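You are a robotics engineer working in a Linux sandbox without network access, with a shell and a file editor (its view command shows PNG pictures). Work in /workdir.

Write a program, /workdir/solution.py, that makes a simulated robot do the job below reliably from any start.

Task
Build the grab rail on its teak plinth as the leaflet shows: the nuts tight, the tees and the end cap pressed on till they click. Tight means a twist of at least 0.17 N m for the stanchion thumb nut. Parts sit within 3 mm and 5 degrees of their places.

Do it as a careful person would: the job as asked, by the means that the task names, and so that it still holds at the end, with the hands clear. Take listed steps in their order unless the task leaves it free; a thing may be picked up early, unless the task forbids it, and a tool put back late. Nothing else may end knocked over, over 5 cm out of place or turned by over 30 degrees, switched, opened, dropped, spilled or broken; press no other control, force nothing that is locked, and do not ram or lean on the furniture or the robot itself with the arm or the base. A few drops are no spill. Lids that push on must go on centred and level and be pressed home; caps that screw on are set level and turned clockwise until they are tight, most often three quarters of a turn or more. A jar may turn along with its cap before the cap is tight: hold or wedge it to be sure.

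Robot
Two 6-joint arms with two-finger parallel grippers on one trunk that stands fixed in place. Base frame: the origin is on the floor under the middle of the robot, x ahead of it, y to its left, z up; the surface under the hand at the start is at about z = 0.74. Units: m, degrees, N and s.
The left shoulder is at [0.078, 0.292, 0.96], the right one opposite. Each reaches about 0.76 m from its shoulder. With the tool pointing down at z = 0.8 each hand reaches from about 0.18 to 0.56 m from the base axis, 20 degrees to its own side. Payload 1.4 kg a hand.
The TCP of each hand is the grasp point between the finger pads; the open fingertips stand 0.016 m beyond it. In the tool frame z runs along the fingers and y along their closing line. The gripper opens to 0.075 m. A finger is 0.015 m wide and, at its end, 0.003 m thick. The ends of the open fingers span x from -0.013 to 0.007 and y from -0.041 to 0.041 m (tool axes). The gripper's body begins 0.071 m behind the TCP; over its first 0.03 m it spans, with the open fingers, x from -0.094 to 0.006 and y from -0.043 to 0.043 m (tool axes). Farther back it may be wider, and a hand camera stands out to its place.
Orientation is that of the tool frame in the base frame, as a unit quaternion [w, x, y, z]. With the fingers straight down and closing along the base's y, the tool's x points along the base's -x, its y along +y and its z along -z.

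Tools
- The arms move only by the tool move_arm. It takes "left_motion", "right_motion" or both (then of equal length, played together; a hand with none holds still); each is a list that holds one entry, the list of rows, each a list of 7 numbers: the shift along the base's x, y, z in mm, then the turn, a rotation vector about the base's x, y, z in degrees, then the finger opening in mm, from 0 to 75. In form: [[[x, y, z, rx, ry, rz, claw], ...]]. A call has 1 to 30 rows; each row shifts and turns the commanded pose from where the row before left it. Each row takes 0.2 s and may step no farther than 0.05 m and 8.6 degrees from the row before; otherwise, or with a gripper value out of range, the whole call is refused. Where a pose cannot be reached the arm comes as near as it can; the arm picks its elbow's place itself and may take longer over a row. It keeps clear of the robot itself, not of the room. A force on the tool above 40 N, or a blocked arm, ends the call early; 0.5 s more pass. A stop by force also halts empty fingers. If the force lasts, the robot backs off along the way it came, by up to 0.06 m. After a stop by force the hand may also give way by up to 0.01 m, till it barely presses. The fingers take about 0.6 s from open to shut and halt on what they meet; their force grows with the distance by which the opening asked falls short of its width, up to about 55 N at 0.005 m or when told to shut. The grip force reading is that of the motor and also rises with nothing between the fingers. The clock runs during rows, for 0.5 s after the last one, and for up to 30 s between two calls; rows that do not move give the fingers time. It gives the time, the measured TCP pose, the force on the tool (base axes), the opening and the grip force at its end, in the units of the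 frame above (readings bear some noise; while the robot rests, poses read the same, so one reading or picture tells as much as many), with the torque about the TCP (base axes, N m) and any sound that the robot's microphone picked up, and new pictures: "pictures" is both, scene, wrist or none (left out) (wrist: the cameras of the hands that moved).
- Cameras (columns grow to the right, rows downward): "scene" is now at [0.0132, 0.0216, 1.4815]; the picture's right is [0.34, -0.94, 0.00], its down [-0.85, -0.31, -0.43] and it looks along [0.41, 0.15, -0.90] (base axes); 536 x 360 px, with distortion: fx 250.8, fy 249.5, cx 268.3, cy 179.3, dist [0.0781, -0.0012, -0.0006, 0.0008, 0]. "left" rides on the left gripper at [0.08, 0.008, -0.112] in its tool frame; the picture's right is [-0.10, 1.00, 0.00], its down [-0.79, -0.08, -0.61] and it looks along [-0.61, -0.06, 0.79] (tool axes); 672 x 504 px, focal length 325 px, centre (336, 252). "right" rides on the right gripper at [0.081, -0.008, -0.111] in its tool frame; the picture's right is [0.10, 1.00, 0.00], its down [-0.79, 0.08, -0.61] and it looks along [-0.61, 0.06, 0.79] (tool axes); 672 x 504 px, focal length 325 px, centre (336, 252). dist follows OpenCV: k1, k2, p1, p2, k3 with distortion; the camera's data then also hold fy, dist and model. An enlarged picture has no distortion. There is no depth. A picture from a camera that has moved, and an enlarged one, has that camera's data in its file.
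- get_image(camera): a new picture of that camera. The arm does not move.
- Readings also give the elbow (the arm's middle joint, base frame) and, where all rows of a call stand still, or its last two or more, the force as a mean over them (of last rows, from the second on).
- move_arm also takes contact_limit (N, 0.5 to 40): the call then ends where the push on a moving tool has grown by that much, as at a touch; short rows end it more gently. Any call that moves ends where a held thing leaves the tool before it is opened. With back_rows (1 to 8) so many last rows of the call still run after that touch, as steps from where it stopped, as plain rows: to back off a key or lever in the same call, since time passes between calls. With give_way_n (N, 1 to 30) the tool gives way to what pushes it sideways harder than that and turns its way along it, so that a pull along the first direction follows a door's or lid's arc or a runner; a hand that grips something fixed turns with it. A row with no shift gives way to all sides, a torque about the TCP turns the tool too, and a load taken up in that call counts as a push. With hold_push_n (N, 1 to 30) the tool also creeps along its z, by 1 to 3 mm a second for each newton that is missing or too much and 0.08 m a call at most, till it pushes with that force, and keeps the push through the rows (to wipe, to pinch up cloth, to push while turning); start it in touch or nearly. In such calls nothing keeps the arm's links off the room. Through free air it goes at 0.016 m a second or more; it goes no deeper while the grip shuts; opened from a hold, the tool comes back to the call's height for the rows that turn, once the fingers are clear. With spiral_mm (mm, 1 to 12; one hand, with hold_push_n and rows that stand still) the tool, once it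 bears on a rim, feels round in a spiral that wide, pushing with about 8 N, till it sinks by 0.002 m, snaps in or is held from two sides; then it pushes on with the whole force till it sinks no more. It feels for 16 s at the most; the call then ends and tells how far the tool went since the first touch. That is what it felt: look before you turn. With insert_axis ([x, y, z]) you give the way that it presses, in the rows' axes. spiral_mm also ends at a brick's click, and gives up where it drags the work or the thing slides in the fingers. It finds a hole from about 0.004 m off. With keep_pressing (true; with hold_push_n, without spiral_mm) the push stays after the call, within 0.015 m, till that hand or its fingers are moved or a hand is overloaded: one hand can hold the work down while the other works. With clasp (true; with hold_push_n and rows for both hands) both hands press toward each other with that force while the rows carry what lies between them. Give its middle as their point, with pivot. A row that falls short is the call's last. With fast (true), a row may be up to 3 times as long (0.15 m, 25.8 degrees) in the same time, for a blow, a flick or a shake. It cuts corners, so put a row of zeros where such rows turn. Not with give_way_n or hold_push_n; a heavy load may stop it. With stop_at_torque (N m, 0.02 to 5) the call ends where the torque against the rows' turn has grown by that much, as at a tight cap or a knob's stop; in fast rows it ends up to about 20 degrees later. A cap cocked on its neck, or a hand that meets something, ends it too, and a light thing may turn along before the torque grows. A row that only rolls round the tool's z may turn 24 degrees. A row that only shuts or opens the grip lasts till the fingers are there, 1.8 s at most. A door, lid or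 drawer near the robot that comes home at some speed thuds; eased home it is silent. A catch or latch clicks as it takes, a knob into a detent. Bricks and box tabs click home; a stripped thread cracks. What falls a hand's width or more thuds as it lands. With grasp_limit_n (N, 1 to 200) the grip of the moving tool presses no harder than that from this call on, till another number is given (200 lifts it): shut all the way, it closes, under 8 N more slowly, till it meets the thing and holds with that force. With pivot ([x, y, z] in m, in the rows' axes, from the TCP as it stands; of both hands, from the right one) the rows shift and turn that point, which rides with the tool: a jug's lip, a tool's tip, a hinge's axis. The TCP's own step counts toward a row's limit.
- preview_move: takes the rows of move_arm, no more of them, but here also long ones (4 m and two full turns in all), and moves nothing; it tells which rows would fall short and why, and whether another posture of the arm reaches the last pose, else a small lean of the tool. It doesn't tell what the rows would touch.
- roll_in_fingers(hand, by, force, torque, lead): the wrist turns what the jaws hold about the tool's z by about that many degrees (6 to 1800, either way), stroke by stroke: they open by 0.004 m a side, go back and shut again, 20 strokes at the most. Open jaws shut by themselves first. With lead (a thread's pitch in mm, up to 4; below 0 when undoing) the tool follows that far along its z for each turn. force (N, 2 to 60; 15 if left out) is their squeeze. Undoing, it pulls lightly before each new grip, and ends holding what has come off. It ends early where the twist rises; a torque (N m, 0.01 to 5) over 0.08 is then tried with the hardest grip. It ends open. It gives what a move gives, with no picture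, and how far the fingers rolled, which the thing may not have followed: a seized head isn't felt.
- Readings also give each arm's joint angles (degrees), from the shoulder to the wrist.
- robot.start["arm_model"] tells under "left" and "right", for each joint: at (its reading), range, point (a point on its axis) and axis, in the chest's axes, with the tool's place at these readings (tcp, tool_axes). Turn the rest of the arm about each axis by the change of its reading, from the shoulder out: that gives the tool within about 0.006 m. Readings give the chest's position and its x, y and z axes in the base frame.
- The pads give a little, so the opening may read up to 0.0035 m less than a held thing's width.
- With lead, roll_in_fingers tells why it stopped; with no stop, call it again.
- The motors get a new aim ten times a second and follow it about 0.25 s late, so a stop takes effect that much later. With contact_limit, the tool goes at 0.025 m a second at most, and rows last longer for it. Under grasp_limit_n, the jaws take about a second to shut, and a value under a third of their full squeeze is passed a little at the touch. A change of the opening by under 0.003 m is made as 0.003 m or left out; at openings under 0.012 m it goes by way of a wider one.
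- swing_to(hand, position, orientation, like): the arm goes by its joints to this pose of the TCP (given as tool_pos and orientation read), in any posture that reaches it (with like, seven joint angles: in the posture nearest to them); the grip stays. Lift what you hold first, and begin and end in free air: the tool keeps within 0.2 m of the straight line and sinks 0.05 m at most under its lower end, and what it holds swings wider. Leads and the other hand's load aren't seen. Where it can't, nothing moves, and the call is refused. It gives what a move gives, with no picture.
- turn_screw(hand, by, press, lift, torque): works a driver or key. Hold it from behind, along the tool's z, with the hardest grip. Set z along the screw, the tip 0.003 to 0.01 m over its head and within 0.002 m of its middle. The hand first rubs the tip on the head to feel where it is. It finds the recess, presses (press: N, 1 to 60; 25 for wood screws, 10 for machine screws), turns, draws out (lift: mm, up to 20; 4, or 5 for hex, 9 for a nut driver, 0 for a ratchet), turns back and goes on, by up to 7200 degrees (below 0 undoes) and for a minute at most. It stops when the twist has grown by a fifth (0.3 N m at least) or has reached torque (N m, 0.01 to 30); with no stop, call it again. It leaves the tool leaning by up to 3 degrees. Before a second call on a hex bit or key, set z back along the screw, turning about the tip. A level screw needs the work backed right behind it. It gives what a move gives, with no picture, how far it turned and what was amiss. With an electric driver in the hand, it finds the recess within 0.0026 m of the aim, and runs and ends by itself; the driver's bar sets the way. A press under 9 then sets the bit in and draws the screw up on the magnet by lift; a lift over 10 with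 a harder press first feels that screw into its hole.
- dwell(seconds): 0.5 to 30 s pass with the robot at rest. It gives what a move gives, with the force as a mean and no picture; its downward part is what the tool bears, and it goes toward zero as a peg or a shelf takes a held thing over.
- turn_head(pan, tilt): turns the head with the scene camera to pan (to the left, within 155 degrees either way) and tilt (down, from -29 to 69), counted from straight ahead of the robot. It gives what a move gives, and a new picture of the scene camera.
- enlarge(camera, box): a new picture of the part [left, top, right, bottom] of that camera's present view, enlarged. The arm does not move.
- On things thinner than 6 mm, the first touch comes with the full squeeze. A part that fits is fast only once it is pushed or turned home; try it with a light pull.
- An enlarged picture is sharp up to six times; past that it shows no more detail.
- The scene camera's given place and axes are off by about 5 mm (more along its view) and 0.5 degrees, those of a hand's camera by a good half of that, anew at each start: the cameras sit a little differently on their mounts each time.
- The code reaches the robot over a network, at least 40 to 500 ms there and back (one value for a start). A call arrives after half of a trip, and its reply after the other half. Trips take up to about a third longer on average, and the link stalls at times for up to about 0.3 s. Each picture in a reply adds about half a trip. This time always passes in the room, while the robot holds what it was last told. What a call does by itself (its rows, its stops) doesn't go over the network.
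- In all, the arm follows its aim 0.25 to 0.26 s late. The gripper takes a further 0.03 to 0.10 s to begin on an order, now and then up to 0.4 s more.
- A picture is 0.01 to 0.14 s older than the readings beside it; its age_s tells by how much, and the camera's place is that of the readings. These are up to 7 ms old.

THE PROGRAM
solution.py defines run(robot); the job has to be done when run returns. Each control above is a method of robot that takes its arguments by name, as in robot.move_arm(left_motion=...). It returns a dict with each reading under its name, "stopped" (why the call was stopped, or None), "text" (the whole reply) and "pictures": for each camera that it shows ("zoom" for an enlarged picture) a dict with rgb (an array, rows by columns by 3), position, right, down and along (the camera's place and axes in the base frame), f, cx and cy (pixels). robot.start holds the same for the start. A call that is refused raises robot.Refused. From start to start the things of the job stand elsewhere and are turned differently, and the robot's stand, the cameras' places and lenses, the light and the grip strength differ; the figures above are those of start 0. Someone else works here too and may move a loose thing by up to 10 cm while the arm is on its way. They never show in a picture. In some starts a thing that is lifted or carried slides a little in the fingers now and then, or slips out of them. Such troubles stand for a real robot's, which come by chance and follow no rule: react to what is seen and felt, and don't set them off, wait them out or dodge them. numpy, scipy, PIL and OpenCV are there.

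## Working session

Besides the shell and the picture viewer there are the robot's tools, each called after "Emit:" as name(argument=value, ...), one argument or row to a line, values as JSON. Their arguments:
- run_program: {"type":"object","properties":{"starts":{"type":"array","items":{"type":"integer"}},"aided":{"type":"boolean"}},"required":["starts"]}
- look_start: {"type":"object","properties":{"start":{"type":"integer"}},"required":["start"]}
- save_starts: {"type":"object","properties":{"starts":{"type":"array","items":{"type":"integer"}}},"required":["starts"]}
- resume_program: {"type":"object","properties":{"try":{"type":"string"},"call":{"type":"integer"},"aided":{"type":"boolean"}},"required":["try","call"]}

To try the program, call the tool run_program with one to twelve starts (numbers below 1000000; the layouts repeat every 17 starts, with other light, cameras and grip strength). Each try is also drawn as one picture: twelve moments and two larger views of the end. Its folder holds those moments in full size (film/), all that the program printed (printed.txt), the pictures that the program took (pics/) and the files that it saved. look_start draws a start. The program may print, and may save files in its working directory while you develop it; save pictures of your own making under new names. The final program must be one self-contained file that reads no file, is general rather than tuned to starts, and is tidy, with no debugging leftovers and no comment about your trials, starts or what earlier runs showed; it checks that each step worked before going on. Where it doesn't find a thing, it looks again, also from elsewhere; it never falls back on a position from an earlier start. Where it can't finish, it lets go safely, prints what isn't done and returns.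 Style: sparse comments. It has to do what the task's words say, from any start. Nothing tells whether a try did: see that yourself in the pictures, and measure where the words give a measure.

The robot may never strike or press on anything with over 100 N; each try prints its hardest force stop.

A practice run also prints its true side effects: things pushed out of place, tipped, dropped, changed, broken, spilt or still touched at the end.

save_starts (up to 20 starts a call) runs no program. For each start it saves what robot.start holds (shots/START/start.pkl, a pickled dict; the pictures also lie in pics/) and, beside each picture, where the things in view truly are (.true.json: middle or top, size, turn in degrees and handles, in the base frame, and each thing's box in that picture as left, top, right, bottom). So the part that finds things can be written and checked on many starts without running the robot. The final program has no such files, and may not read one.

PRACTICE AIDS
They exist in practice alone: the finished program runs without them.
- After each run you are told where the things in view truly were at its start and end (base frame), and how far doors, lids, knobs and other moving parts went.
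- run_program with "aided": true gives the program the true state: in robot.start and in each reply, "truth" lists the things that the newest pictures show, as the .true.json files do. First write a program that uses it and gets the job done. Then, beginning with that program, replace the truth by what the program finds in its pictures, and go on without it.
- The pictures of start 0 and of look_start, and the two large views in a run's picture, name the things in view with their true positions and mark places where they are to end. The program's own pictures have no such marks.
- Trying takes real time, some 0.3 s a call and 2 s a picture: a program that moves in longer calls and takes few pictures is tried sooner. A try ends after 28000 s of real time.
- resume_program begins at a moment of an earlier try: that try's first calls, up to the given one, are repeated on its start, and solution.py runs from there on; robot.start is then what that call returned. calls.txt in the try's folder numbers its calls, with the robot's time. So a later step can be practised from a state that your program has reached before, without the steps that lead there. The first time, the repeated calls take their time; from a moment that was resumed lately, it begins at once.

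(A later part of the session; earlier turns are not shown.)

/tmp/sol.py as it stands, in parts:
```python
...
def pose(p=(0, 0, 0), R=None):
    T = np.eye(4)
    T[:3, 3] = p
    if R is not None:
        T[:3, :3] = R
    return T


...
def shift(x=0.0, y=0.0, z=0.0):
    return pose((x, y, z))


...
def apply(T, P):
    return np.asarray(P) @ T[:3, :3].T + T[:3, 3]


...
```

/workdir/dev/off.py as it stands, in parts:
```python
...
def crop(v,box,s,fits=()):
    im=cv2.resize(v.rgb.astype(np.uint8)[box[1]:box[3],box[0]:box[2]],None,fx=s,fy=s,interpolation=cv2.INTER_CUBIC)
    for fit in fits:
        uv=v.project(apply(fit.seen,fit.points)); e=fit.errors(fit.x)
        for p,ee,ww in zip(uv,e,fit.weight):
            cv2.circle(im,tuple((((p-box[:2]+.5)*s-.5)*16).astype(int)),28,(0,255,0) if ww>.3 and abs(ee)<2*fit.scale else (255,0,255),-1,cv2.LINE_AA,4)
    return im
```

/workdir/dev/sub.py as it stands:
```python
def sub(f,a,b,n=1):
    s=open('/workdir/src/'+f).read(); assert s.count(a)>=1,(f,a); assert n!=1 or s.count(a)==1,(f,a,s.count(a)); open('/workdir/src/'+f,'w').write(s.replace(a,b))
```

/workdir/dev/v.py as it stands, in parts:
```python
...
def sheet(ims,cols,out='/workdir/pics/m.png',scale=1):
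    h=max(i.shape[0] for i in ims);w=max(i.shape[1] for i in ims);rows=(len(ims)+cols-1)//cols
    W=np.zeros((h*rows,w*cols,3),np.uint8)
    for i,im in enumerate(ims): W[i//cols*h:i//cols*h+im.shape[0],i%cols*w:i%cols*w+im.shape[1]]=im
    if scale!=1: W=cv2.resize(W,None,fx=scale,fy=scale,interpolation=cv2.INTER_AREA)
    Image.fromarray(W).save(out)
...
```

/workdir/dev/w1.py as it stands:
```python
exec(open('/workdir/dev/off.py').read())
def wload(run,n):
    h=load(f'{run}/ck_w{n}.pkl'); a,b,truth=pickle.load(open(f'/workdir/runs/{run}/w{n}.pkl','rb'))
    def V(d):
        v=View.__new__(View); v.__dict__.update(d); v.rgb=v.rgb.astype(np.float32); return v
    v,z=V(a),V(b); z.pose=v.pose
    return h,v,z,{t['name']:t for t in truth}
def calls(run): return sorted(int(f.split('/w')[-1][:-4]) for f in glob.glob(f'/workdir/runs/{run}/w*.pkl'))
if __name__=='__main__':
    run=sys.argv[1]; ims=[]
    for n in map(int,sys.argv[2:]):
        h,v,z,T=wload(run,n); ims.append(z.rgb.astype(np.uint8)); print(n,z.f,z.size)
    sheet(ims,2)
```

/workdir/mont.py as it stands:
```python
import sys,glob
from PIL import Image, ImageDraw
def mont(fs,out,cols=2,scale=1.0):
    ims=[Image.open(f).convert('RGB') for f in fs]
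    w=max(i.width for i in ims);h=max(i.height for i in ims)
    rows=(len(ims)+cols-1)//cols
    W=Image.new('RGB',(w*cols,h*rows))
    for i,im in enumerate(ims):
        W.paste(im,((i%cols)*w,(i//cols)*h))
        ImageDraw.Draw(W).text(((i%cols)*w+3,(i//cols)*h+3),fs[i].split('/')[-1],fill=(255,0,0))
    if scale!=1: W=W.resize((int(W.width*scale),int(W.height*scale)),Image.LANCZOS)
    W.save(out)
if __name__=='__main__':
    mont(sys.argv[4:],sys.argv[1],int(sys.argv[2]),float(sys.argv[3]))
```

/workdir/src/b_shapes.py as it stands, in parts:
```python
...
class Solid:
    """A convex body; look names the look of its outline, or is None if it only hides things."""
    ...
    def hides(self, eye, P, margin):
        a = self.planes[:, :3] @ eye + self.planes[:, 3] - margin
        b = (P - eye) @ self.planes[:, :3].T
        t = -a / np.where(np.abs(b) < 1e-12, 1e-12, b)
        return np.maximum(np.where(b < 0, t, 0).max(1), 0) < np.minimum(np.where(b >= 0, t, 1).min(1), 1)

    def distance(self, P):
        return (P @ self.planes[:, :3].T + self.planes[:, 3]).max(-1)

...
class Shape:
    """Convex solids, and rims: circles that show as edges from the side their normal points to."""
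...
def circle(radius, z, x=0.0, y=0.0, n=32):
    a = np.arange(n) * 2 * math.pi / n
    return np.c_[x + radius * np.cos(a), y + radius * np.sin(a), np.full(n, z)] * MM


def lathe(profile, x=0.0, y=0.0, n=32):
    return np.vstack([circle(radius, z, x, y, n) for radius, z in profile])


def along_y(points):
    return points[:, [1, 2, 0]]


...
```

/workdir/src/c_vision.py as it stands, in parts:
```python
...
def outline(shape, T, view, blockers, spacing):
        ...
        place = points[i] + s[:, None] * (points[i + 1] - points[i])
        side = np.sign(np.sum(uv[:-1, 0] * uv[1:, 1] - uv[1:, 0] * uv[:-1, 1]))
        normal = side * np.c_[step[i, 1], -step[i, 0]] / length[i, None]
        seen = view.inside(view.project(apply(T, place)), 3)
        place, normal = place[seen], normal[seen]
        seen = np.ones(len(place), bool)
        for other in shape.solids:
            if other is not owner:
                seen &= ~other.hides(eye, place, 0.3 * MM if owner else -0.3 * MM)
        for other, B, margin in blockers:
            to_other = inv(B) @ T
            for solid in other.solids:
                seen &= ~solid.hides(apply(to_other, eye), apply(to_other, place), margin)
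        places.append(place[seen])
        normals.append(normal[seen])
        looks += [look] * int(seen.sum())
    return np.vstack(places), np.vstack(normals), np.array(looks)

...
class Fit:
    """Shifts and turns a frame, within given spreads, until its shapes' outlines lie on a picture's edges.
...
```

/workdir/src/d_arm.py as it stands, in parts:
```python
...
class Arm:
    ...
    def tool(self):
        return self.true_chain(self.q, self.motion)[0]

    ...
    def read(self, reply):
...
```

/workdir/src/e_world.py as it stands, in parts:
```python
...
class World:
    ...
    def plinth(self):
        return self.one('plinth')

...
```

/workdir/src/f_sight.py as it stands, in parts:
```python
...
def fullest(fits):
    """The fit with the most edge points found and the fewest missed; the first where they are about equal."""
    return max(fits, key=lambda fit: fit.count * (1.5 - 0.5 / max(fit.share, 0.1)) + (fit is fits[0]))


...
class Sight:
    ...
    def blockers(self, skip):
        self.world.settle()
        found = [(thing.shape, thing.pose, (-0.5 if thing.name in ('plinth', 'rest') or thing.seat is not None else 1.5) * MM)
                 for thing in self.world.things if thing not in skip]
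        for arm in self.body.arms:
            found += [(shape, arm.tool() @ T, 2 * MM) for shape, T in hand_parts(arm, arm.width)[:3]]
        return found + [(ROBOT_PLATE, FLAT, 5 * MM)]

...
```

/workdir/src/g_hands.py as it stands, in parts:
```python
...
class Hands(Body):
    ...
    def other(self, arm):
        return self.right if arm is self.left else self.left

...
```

View /workdir/pics/m.png

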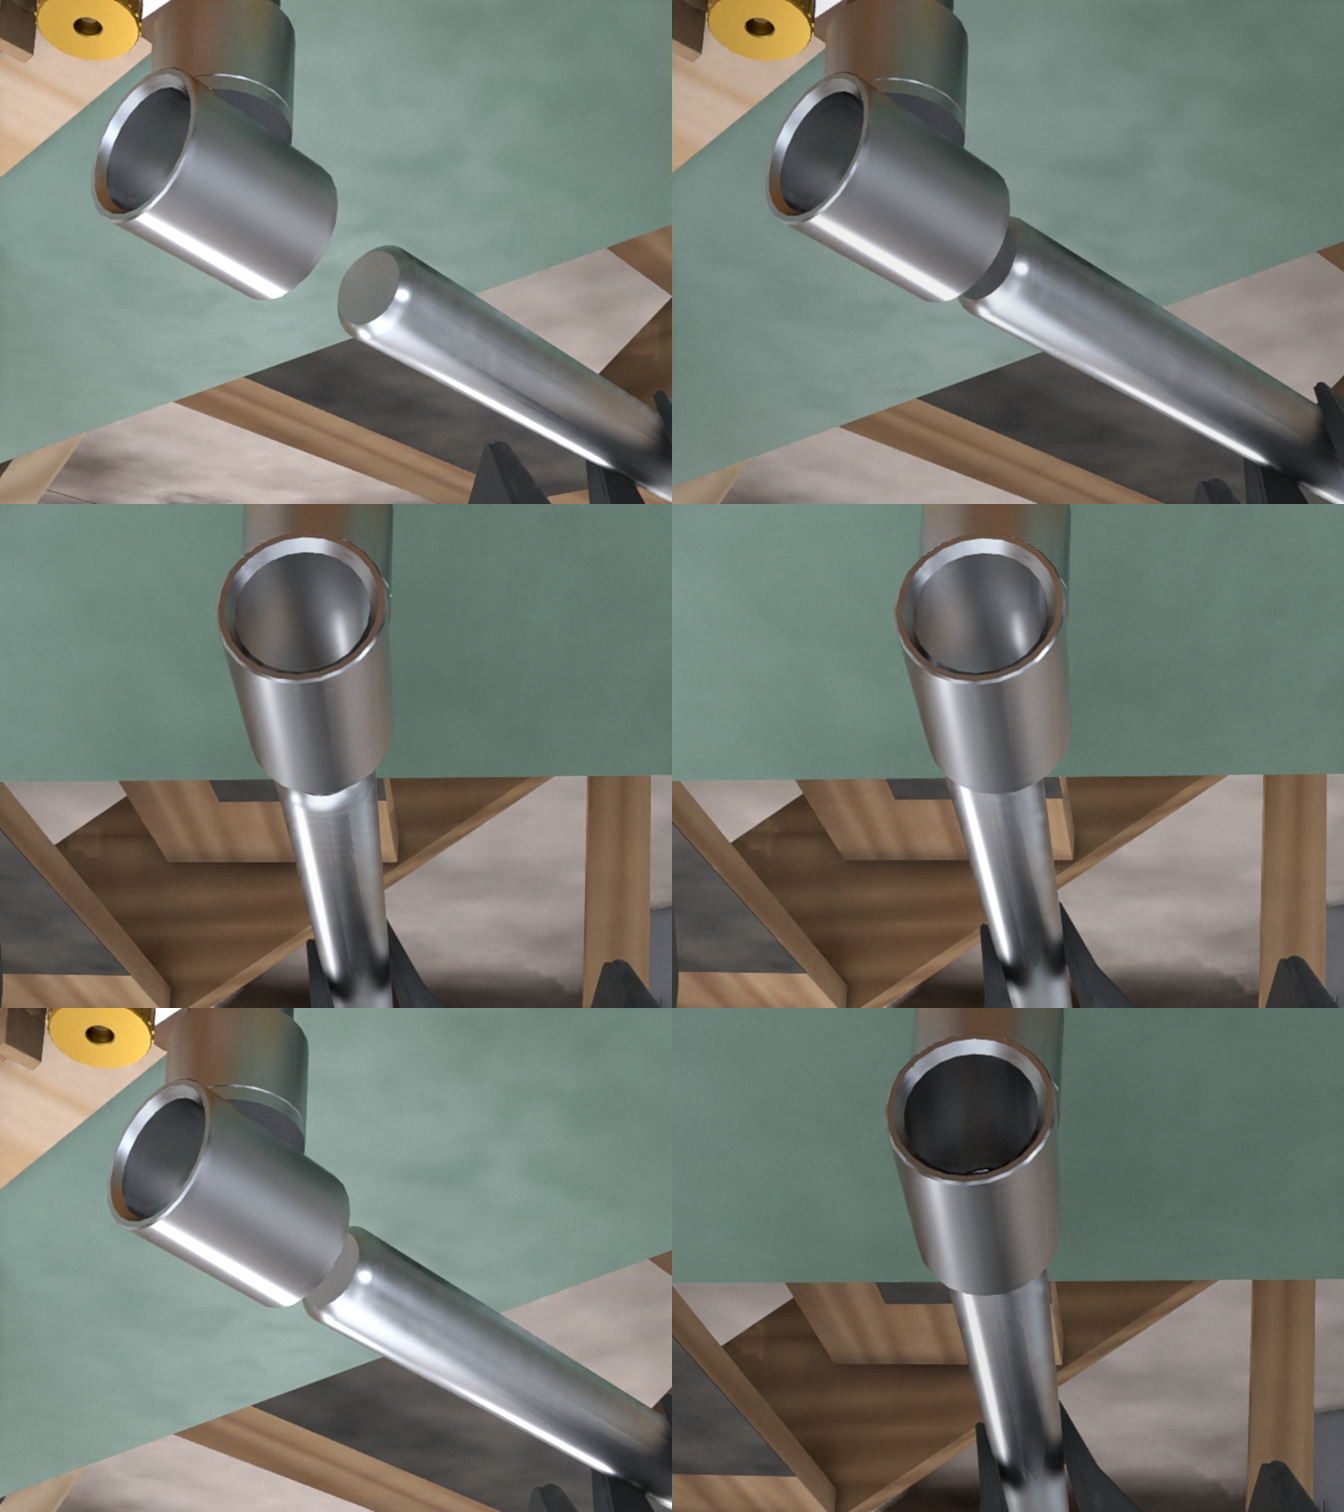

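```bash
cd /workdir; cat > dev/w2.py <<'EOF'
__name__='x'
exec(open('/workdir/dev/w1.py').read())
np.set_printoptions(precision=1,suppress=True,linewidth=200)
TIP=Shape([Solid(along_y(lathe([(8.4,-260),(10.2,-258.6),(11,-256.5),(11,-165)],n=48)),'any')],[(along_y(circle(8.4,-260)),-EY,'any')])
ims=[]
run='057_start5'
for n in calls(run):
    h,v,z,T=wload(run,n); w=h.world; tube=h.left.load; tee=[t for t in w.all('tee') if t.seat[1,3]>0][0]
    fr=tee.pose; f=fullest([Fit(z,fr,[(TEE,FLAT)],np.array([2*MM]*3+[.3*DEG,.3*DEG,1.5*DEG]),r,h.sight.blockers([tee,tube])) for r in((3,1.5,.8,.4),)])
    z.pose=shift(*(tee.pose[:3,3]-f.pose[:3,3]))@z.pose
    bl=h.sight.blockers([tube]); fr=tube.pose@shift(y=-.245)
    fits=[Fit(z,fr@shift(x*MM,y*MM,zz*MM),[(TIP,shift(y=.245))],np.array([4*MM]*3+[1*DEG,1e-6,1*DEG]),(3,1.5,.8,.4),bl) for x in(0,-4,4) for zz in (0,-4,4) for y in (0,-6,-12)]
    g=fullest(fits); P=g.pose@shift(y=.245)
    rel=inv(w.plinth.pose)
    print(n,'tee %.2f'%f.share,f.x/UNITS,'| tube %.2f n %d'%(g.share,g.count),'tip',apply(rel@P,(0,-.26,0))/MM-(0,120,RAIL_HEIGHT),'in tool',apply(inv(h.left.tool())@P,(0,-.26,0))/MM,np.sqrt(np.diag(g.covariance))[:3]/MM,'old',apply(tube.grip,(0,-.26,0))/MM)
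    if n in(660,664,667,679,713,728): ims.append(crop(z,np.array([0,0,672,504]),1,[f,g]))
sheet(ims,2)
EOF
python3 dev/w2.py
```

```text
660 tee 0.66 [ 1.3  1.6 -0.9  0.1 -0.5  1.1] | tube 0.80 n 168 tip [-4.1 25.6  4.4] in tool [140.6   3.  -21.8] [0.3 0.5 0.4] old [136.   -0.5 -15.9]
664 tee 0.61 [ 1.4  1.7 -0.8  0.3 -0.1  0.8] | tube 0.66 n 119 tip [-2.8  6.8  4.3] in tool [139.2   2.5 -21.7] [0.4 0.8 0.6] old [136.2  -0.7 -16.7]
667 tee 0.55 [ 0.4  4.4 -1.7  0.1 -0.2  0.3] | tube 0.71 n 78 tip [-0.3  5.3  4.2] in tool [140.8   0.2 -21. ] [0.1 1.3 0.5] old [136.    0.  -17.8]
670 tee 0.61 [ 0.6  5.1 -2.5  0.1 -0.3 -0.1] | tube 0.69 n 74 tip [-0.2  6.3  3.4] in tool [135.7   0.2 -20.9] [0.1 1.3 0.6] old [135.9   0.5 -18.6]
673 tee 0.60 [ 0.6  5.2 -2.2  0.1 -0.3  0.1] | tube 0.68 n 74 tip [1.  7.2 2.9] in tool [135.3   0.2 -21. ] [0.1 1.3 0.6] old [135.8   0.9 -19.1]
676 tee 0.60 [ 0.6  4.8 -2.2  0.2 -0.3 -0. ] | tube 0.67 n 74 tip [-0.1  7.3  3.1] in tool [134.   -0.1 -21.1] [0.1 1.3 0.6] old [134.9   3.5 -23.1]
679 tee 0.70 [-0.1  1.6 -0.3  0.1 -0.  -0. ] | tube 0.68 n 61 tip [ 3.6  8.5 -3.2] in tool [133.3   0.4 -18.8] [0.1 2.2 0.8] old [134.7   4.4 -24.4]
689 tee 0.70 [ 0.3  0.4 -0.1 -0.1 -0.5 -0.2] | tube 0.69 n 99 tip [ 9.2 11.2 -4.6] in tool [136.8  -0.2 -17.6] [0.4 1.6 0.7] old [138.8   4.4 -26.6]
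692 tee 0.54 [ 0.1  3.2 -1.5  0.2 -0.2  0.1] | tube 0.65 n 69 tip [ 6.6  9.1 -0.3] in tool [137.7   0.2 -22.3] [0.1 1.5 0.7] old [139.1   3.5 -25.3]
695 tee 0.60 [ 0.4  3.6 -1.8  0.1 -0.4 -0.1] | tube 0.63 n 67 tip [ 7.2  8.8 -1. ] in tool [137.9  -0.2 -21.4] [0.1 1.4 0.7] old [140.3  -0.3 -19.5]
698 tee 0.56 [ 0.4  4.1 -2.2  0.1 -0.4 -0.4] | tube 0.70 n 74 tip [-1.   4.3  4.3] in tool [140.1  -0.4 -23.7] [0.1 1.3 0.6] old [139.4   2.8 -24.2]
701 tee 0.55 [ 0.4  4.1 -2.1  0.1 -0.4 -0.4] | tube 0.68 n 72 tip [2.1 8.9 2.1] in tool [137.5  -0.4 -23.2] [0.1 1.3 0.6] old [138.8   4.4 -26.7]
704 tee 0.55 [ 0.4  4.3 -1.9  0.1 -0.2 -0.3] | tube 0.68 n 60 tip [ 4.1  8.2 -3.5] in tool [138.1  -0.1 -22.6] [0.1 2.1 0.9] old [140.1   0.8 -21.2]
713 tee 0.62 [ 1.4  1.5 -0.8  0.  -0.4  0.9] | tube 0.68 n 122 tip [ 3.  15.2 -0.6] in tool [136.5   0.7 -19.6] [0.4 0.8 0.6] old [124.2   0.6 -18.4]
716 tee 0.56 [ 0.4  4.7 -2.4  0.1 -0.4 -0.2] | tube 0.62 n 76 tip [ 2.6 15.4  2.6] in tool [135.4  -0.1 -22.7] [0.1 1.4 0.6] old [122.8   4.8 -24.8]
719 tee 0.60 [ 0.2  2.9 -1.6  0.1 -0.3  0.4] | tube 0.65 n 71 tip [ 8.   1.  -3.8] in tool [135.1   0.3 -22. ] [0.1 1.4 0.9] old [124.    0.9 -18.8]
722 tee 0.58 [ 0.4  4.1 -2.   0.1 -0.3 -0.4] | tube 0.62 n 67 tip [0.1 7.6 2.9] in tool [124.   -0.2 -20.5] [0.1 1.2 0.5] old [123.7   1.6 -19.9]
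725 tee 0.56 [ 0.3  4.1 -2.3  0.1 -0.3 -0.9] | tube 0.69 n 74 tip [0.5 8.5 2.3] in tool [122.7  -0.2 -21.8] [0.1 1.3 0.6] old [124.1   0.3 -17.8]
728 tee 0.59 [ 0.2  3.6 -2.   0.1 -0.2  1. ] | tube 0.57 n 65 tip [-1.9  3.5  4.6] in tool [122.9   0.6 -23.2] [0.1 1.5 0.6] old [123.2   3.  -22.1]
```

View /workdir/pics/m.png

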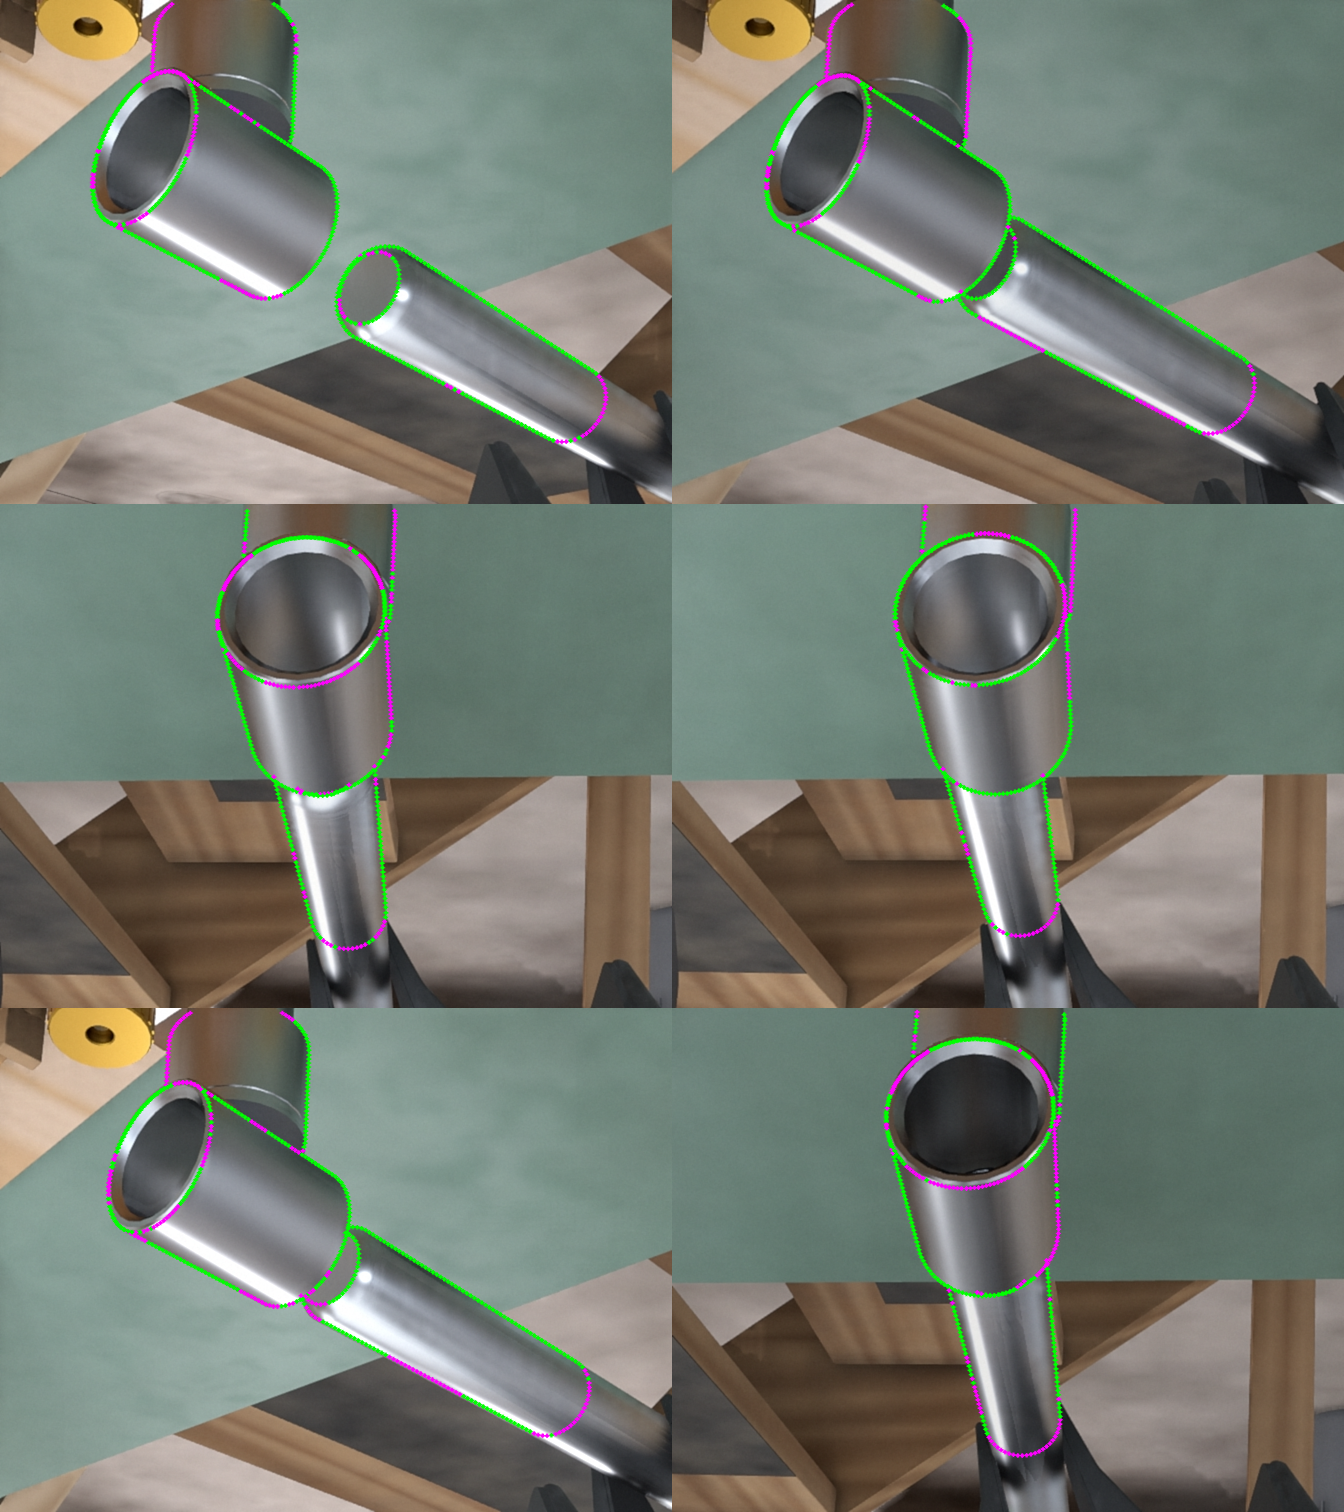

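```bash
cd /workdir; python3 - <<'EOF'
exec(open('/workdir/dev/sub.py').read())
sub('c_vision.py',"""                seen &= ~other.hides(eye, place, 0.3 * MM if owner else -0.3 * MM)
""","""                seen &= ~other.hides(eye, place, 0.3 * MM if owner else min(0, other.distance(points).max()) - 0.3 * MM)
""")
EOF
cat > dev/w3.py <<'EOF'
__name__='x'
exec(open('/workdir/dev/w1.py').read())
np.set_printoptions(precision=1,suppress=True,linewidth=200)
def tee(R,L,c,r,d,S):
    return Shape([Solid(along_y(lathe([(R-c,-L),(R,c-L),(R,L-c),(R-c,L)],n=48)),'any'),Solid(lathe([(S,-35),(S,-14)]),'any')],
      [(along_y(circle(r,(L-d)*a)),a*EY,'any') for a in SIDES]+[(along_y(circle(R-c,L*a)),a*EY,'any') for a in SIDES])
D=[wload('057_start5',n) for n in (660,667,679,689,716)]
def score(p,show=False):
    sh=tee(*p); out=[];ims=[]
    for h,v,z,T in D:
        w=h.world; t=[t for t in w.all('tee') if t.seat[1,3]>0][0]
        f=Fit(z,t.pose,[(sh,FLAT)],np.array([2*MM]*3+[.3*DEG,.3*DEG,1.5*DEG]),(3,1.5,.8,.4,.3),h.sight.blockers([t,h.left.load]))
        out.append(f.share)
        if show: print(f.share,f.x/UNITS); ims.append(crop(z,np.array([60,0,460,330]),1.6,[f]))
    if show: sheet(ims[:4],2)
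    return np.mean(out)
p=np.array([15,20,.7,11.7,2,14.6])
for step in (.4,.2,.1):
    for k in range(6):
        c=[(score(p+np.eye(6)[k]*step*j),-abs(j),j) for j in (-2,-1,0,1,2) if (p+np.eye(6)[k]*step*j).min()>0]; p=p+np.eye(6)[k]*step*max(c)[2]
    print(p.round(2).tolist(),max(c)[0])
score(p,True)
EOF
python3 dev/w3.py
```

```text
[15.0, 20.4, 0.7, 11.7, 2.0, 14.2] 0.666765879201746
[15.0, 20.6, 0.7, 11.7, 1.8, 14.2] 0.7293489748661877
[15.0, 20.6, 0.5, 11.8, 1.7, 14.4] 0.7739245816895973
0.7793662263566191 [ 0.4  0.6 -0.2  0.3 -0.1 -0.1]
0.7679057654960592 [-0.1  1.1 -0.2  0.2 -0.6  0.1]
0.7691228942979389 [-0.1  1.5 -0.3 -0.1 -0.4 -0. ]
0.7870712027855986 [ 0.6  0.9 -0.3  0.2 -0.1 -0.4]
0.766156819511771 [-0.2  1.2 -0.6  0.3 -0.4 -0.2]
```

View /workdir/pics/m.png

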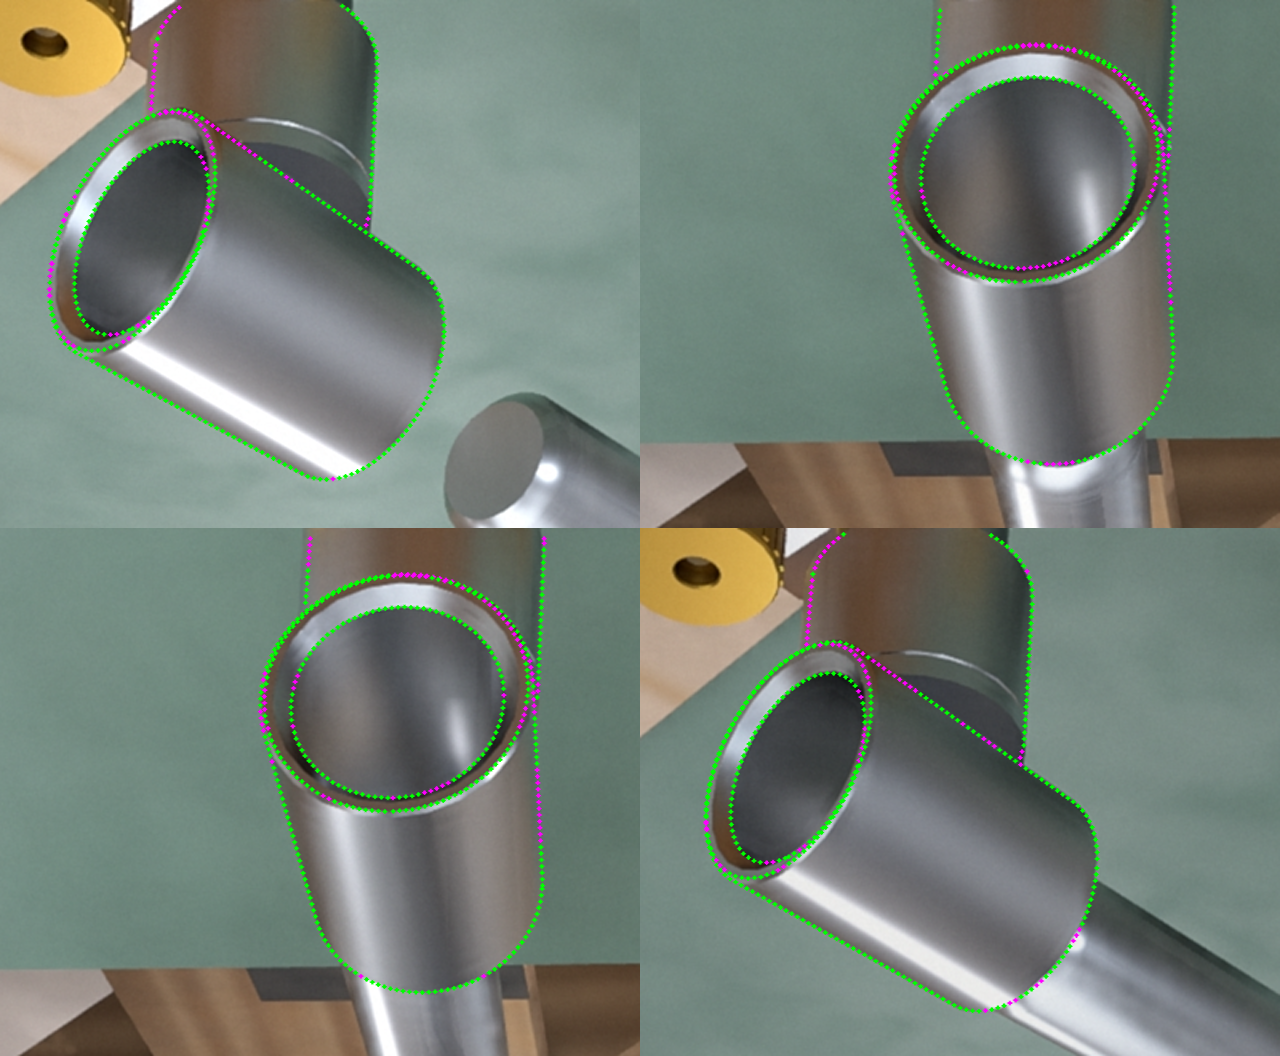

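```bash
cd /workdir; ls runs/057_start5/fits | tail -12; python3 mont.py pics/m.png 2 1 runs/057_start5/fits/077*.jpg runs/057_start5/fits/081*.jpg runs/052_start5/fits/072*.jpg runs/049_start8/fits/078*.jpg
```

```text
0727.jpg
0738.jpg
0740.jpg
0742.jpg
0747.jpg
0749.jpg
0751.jpg
0753.jpg
0755.jpg
0774.jpg
0816.jpg
0824.jpg
```

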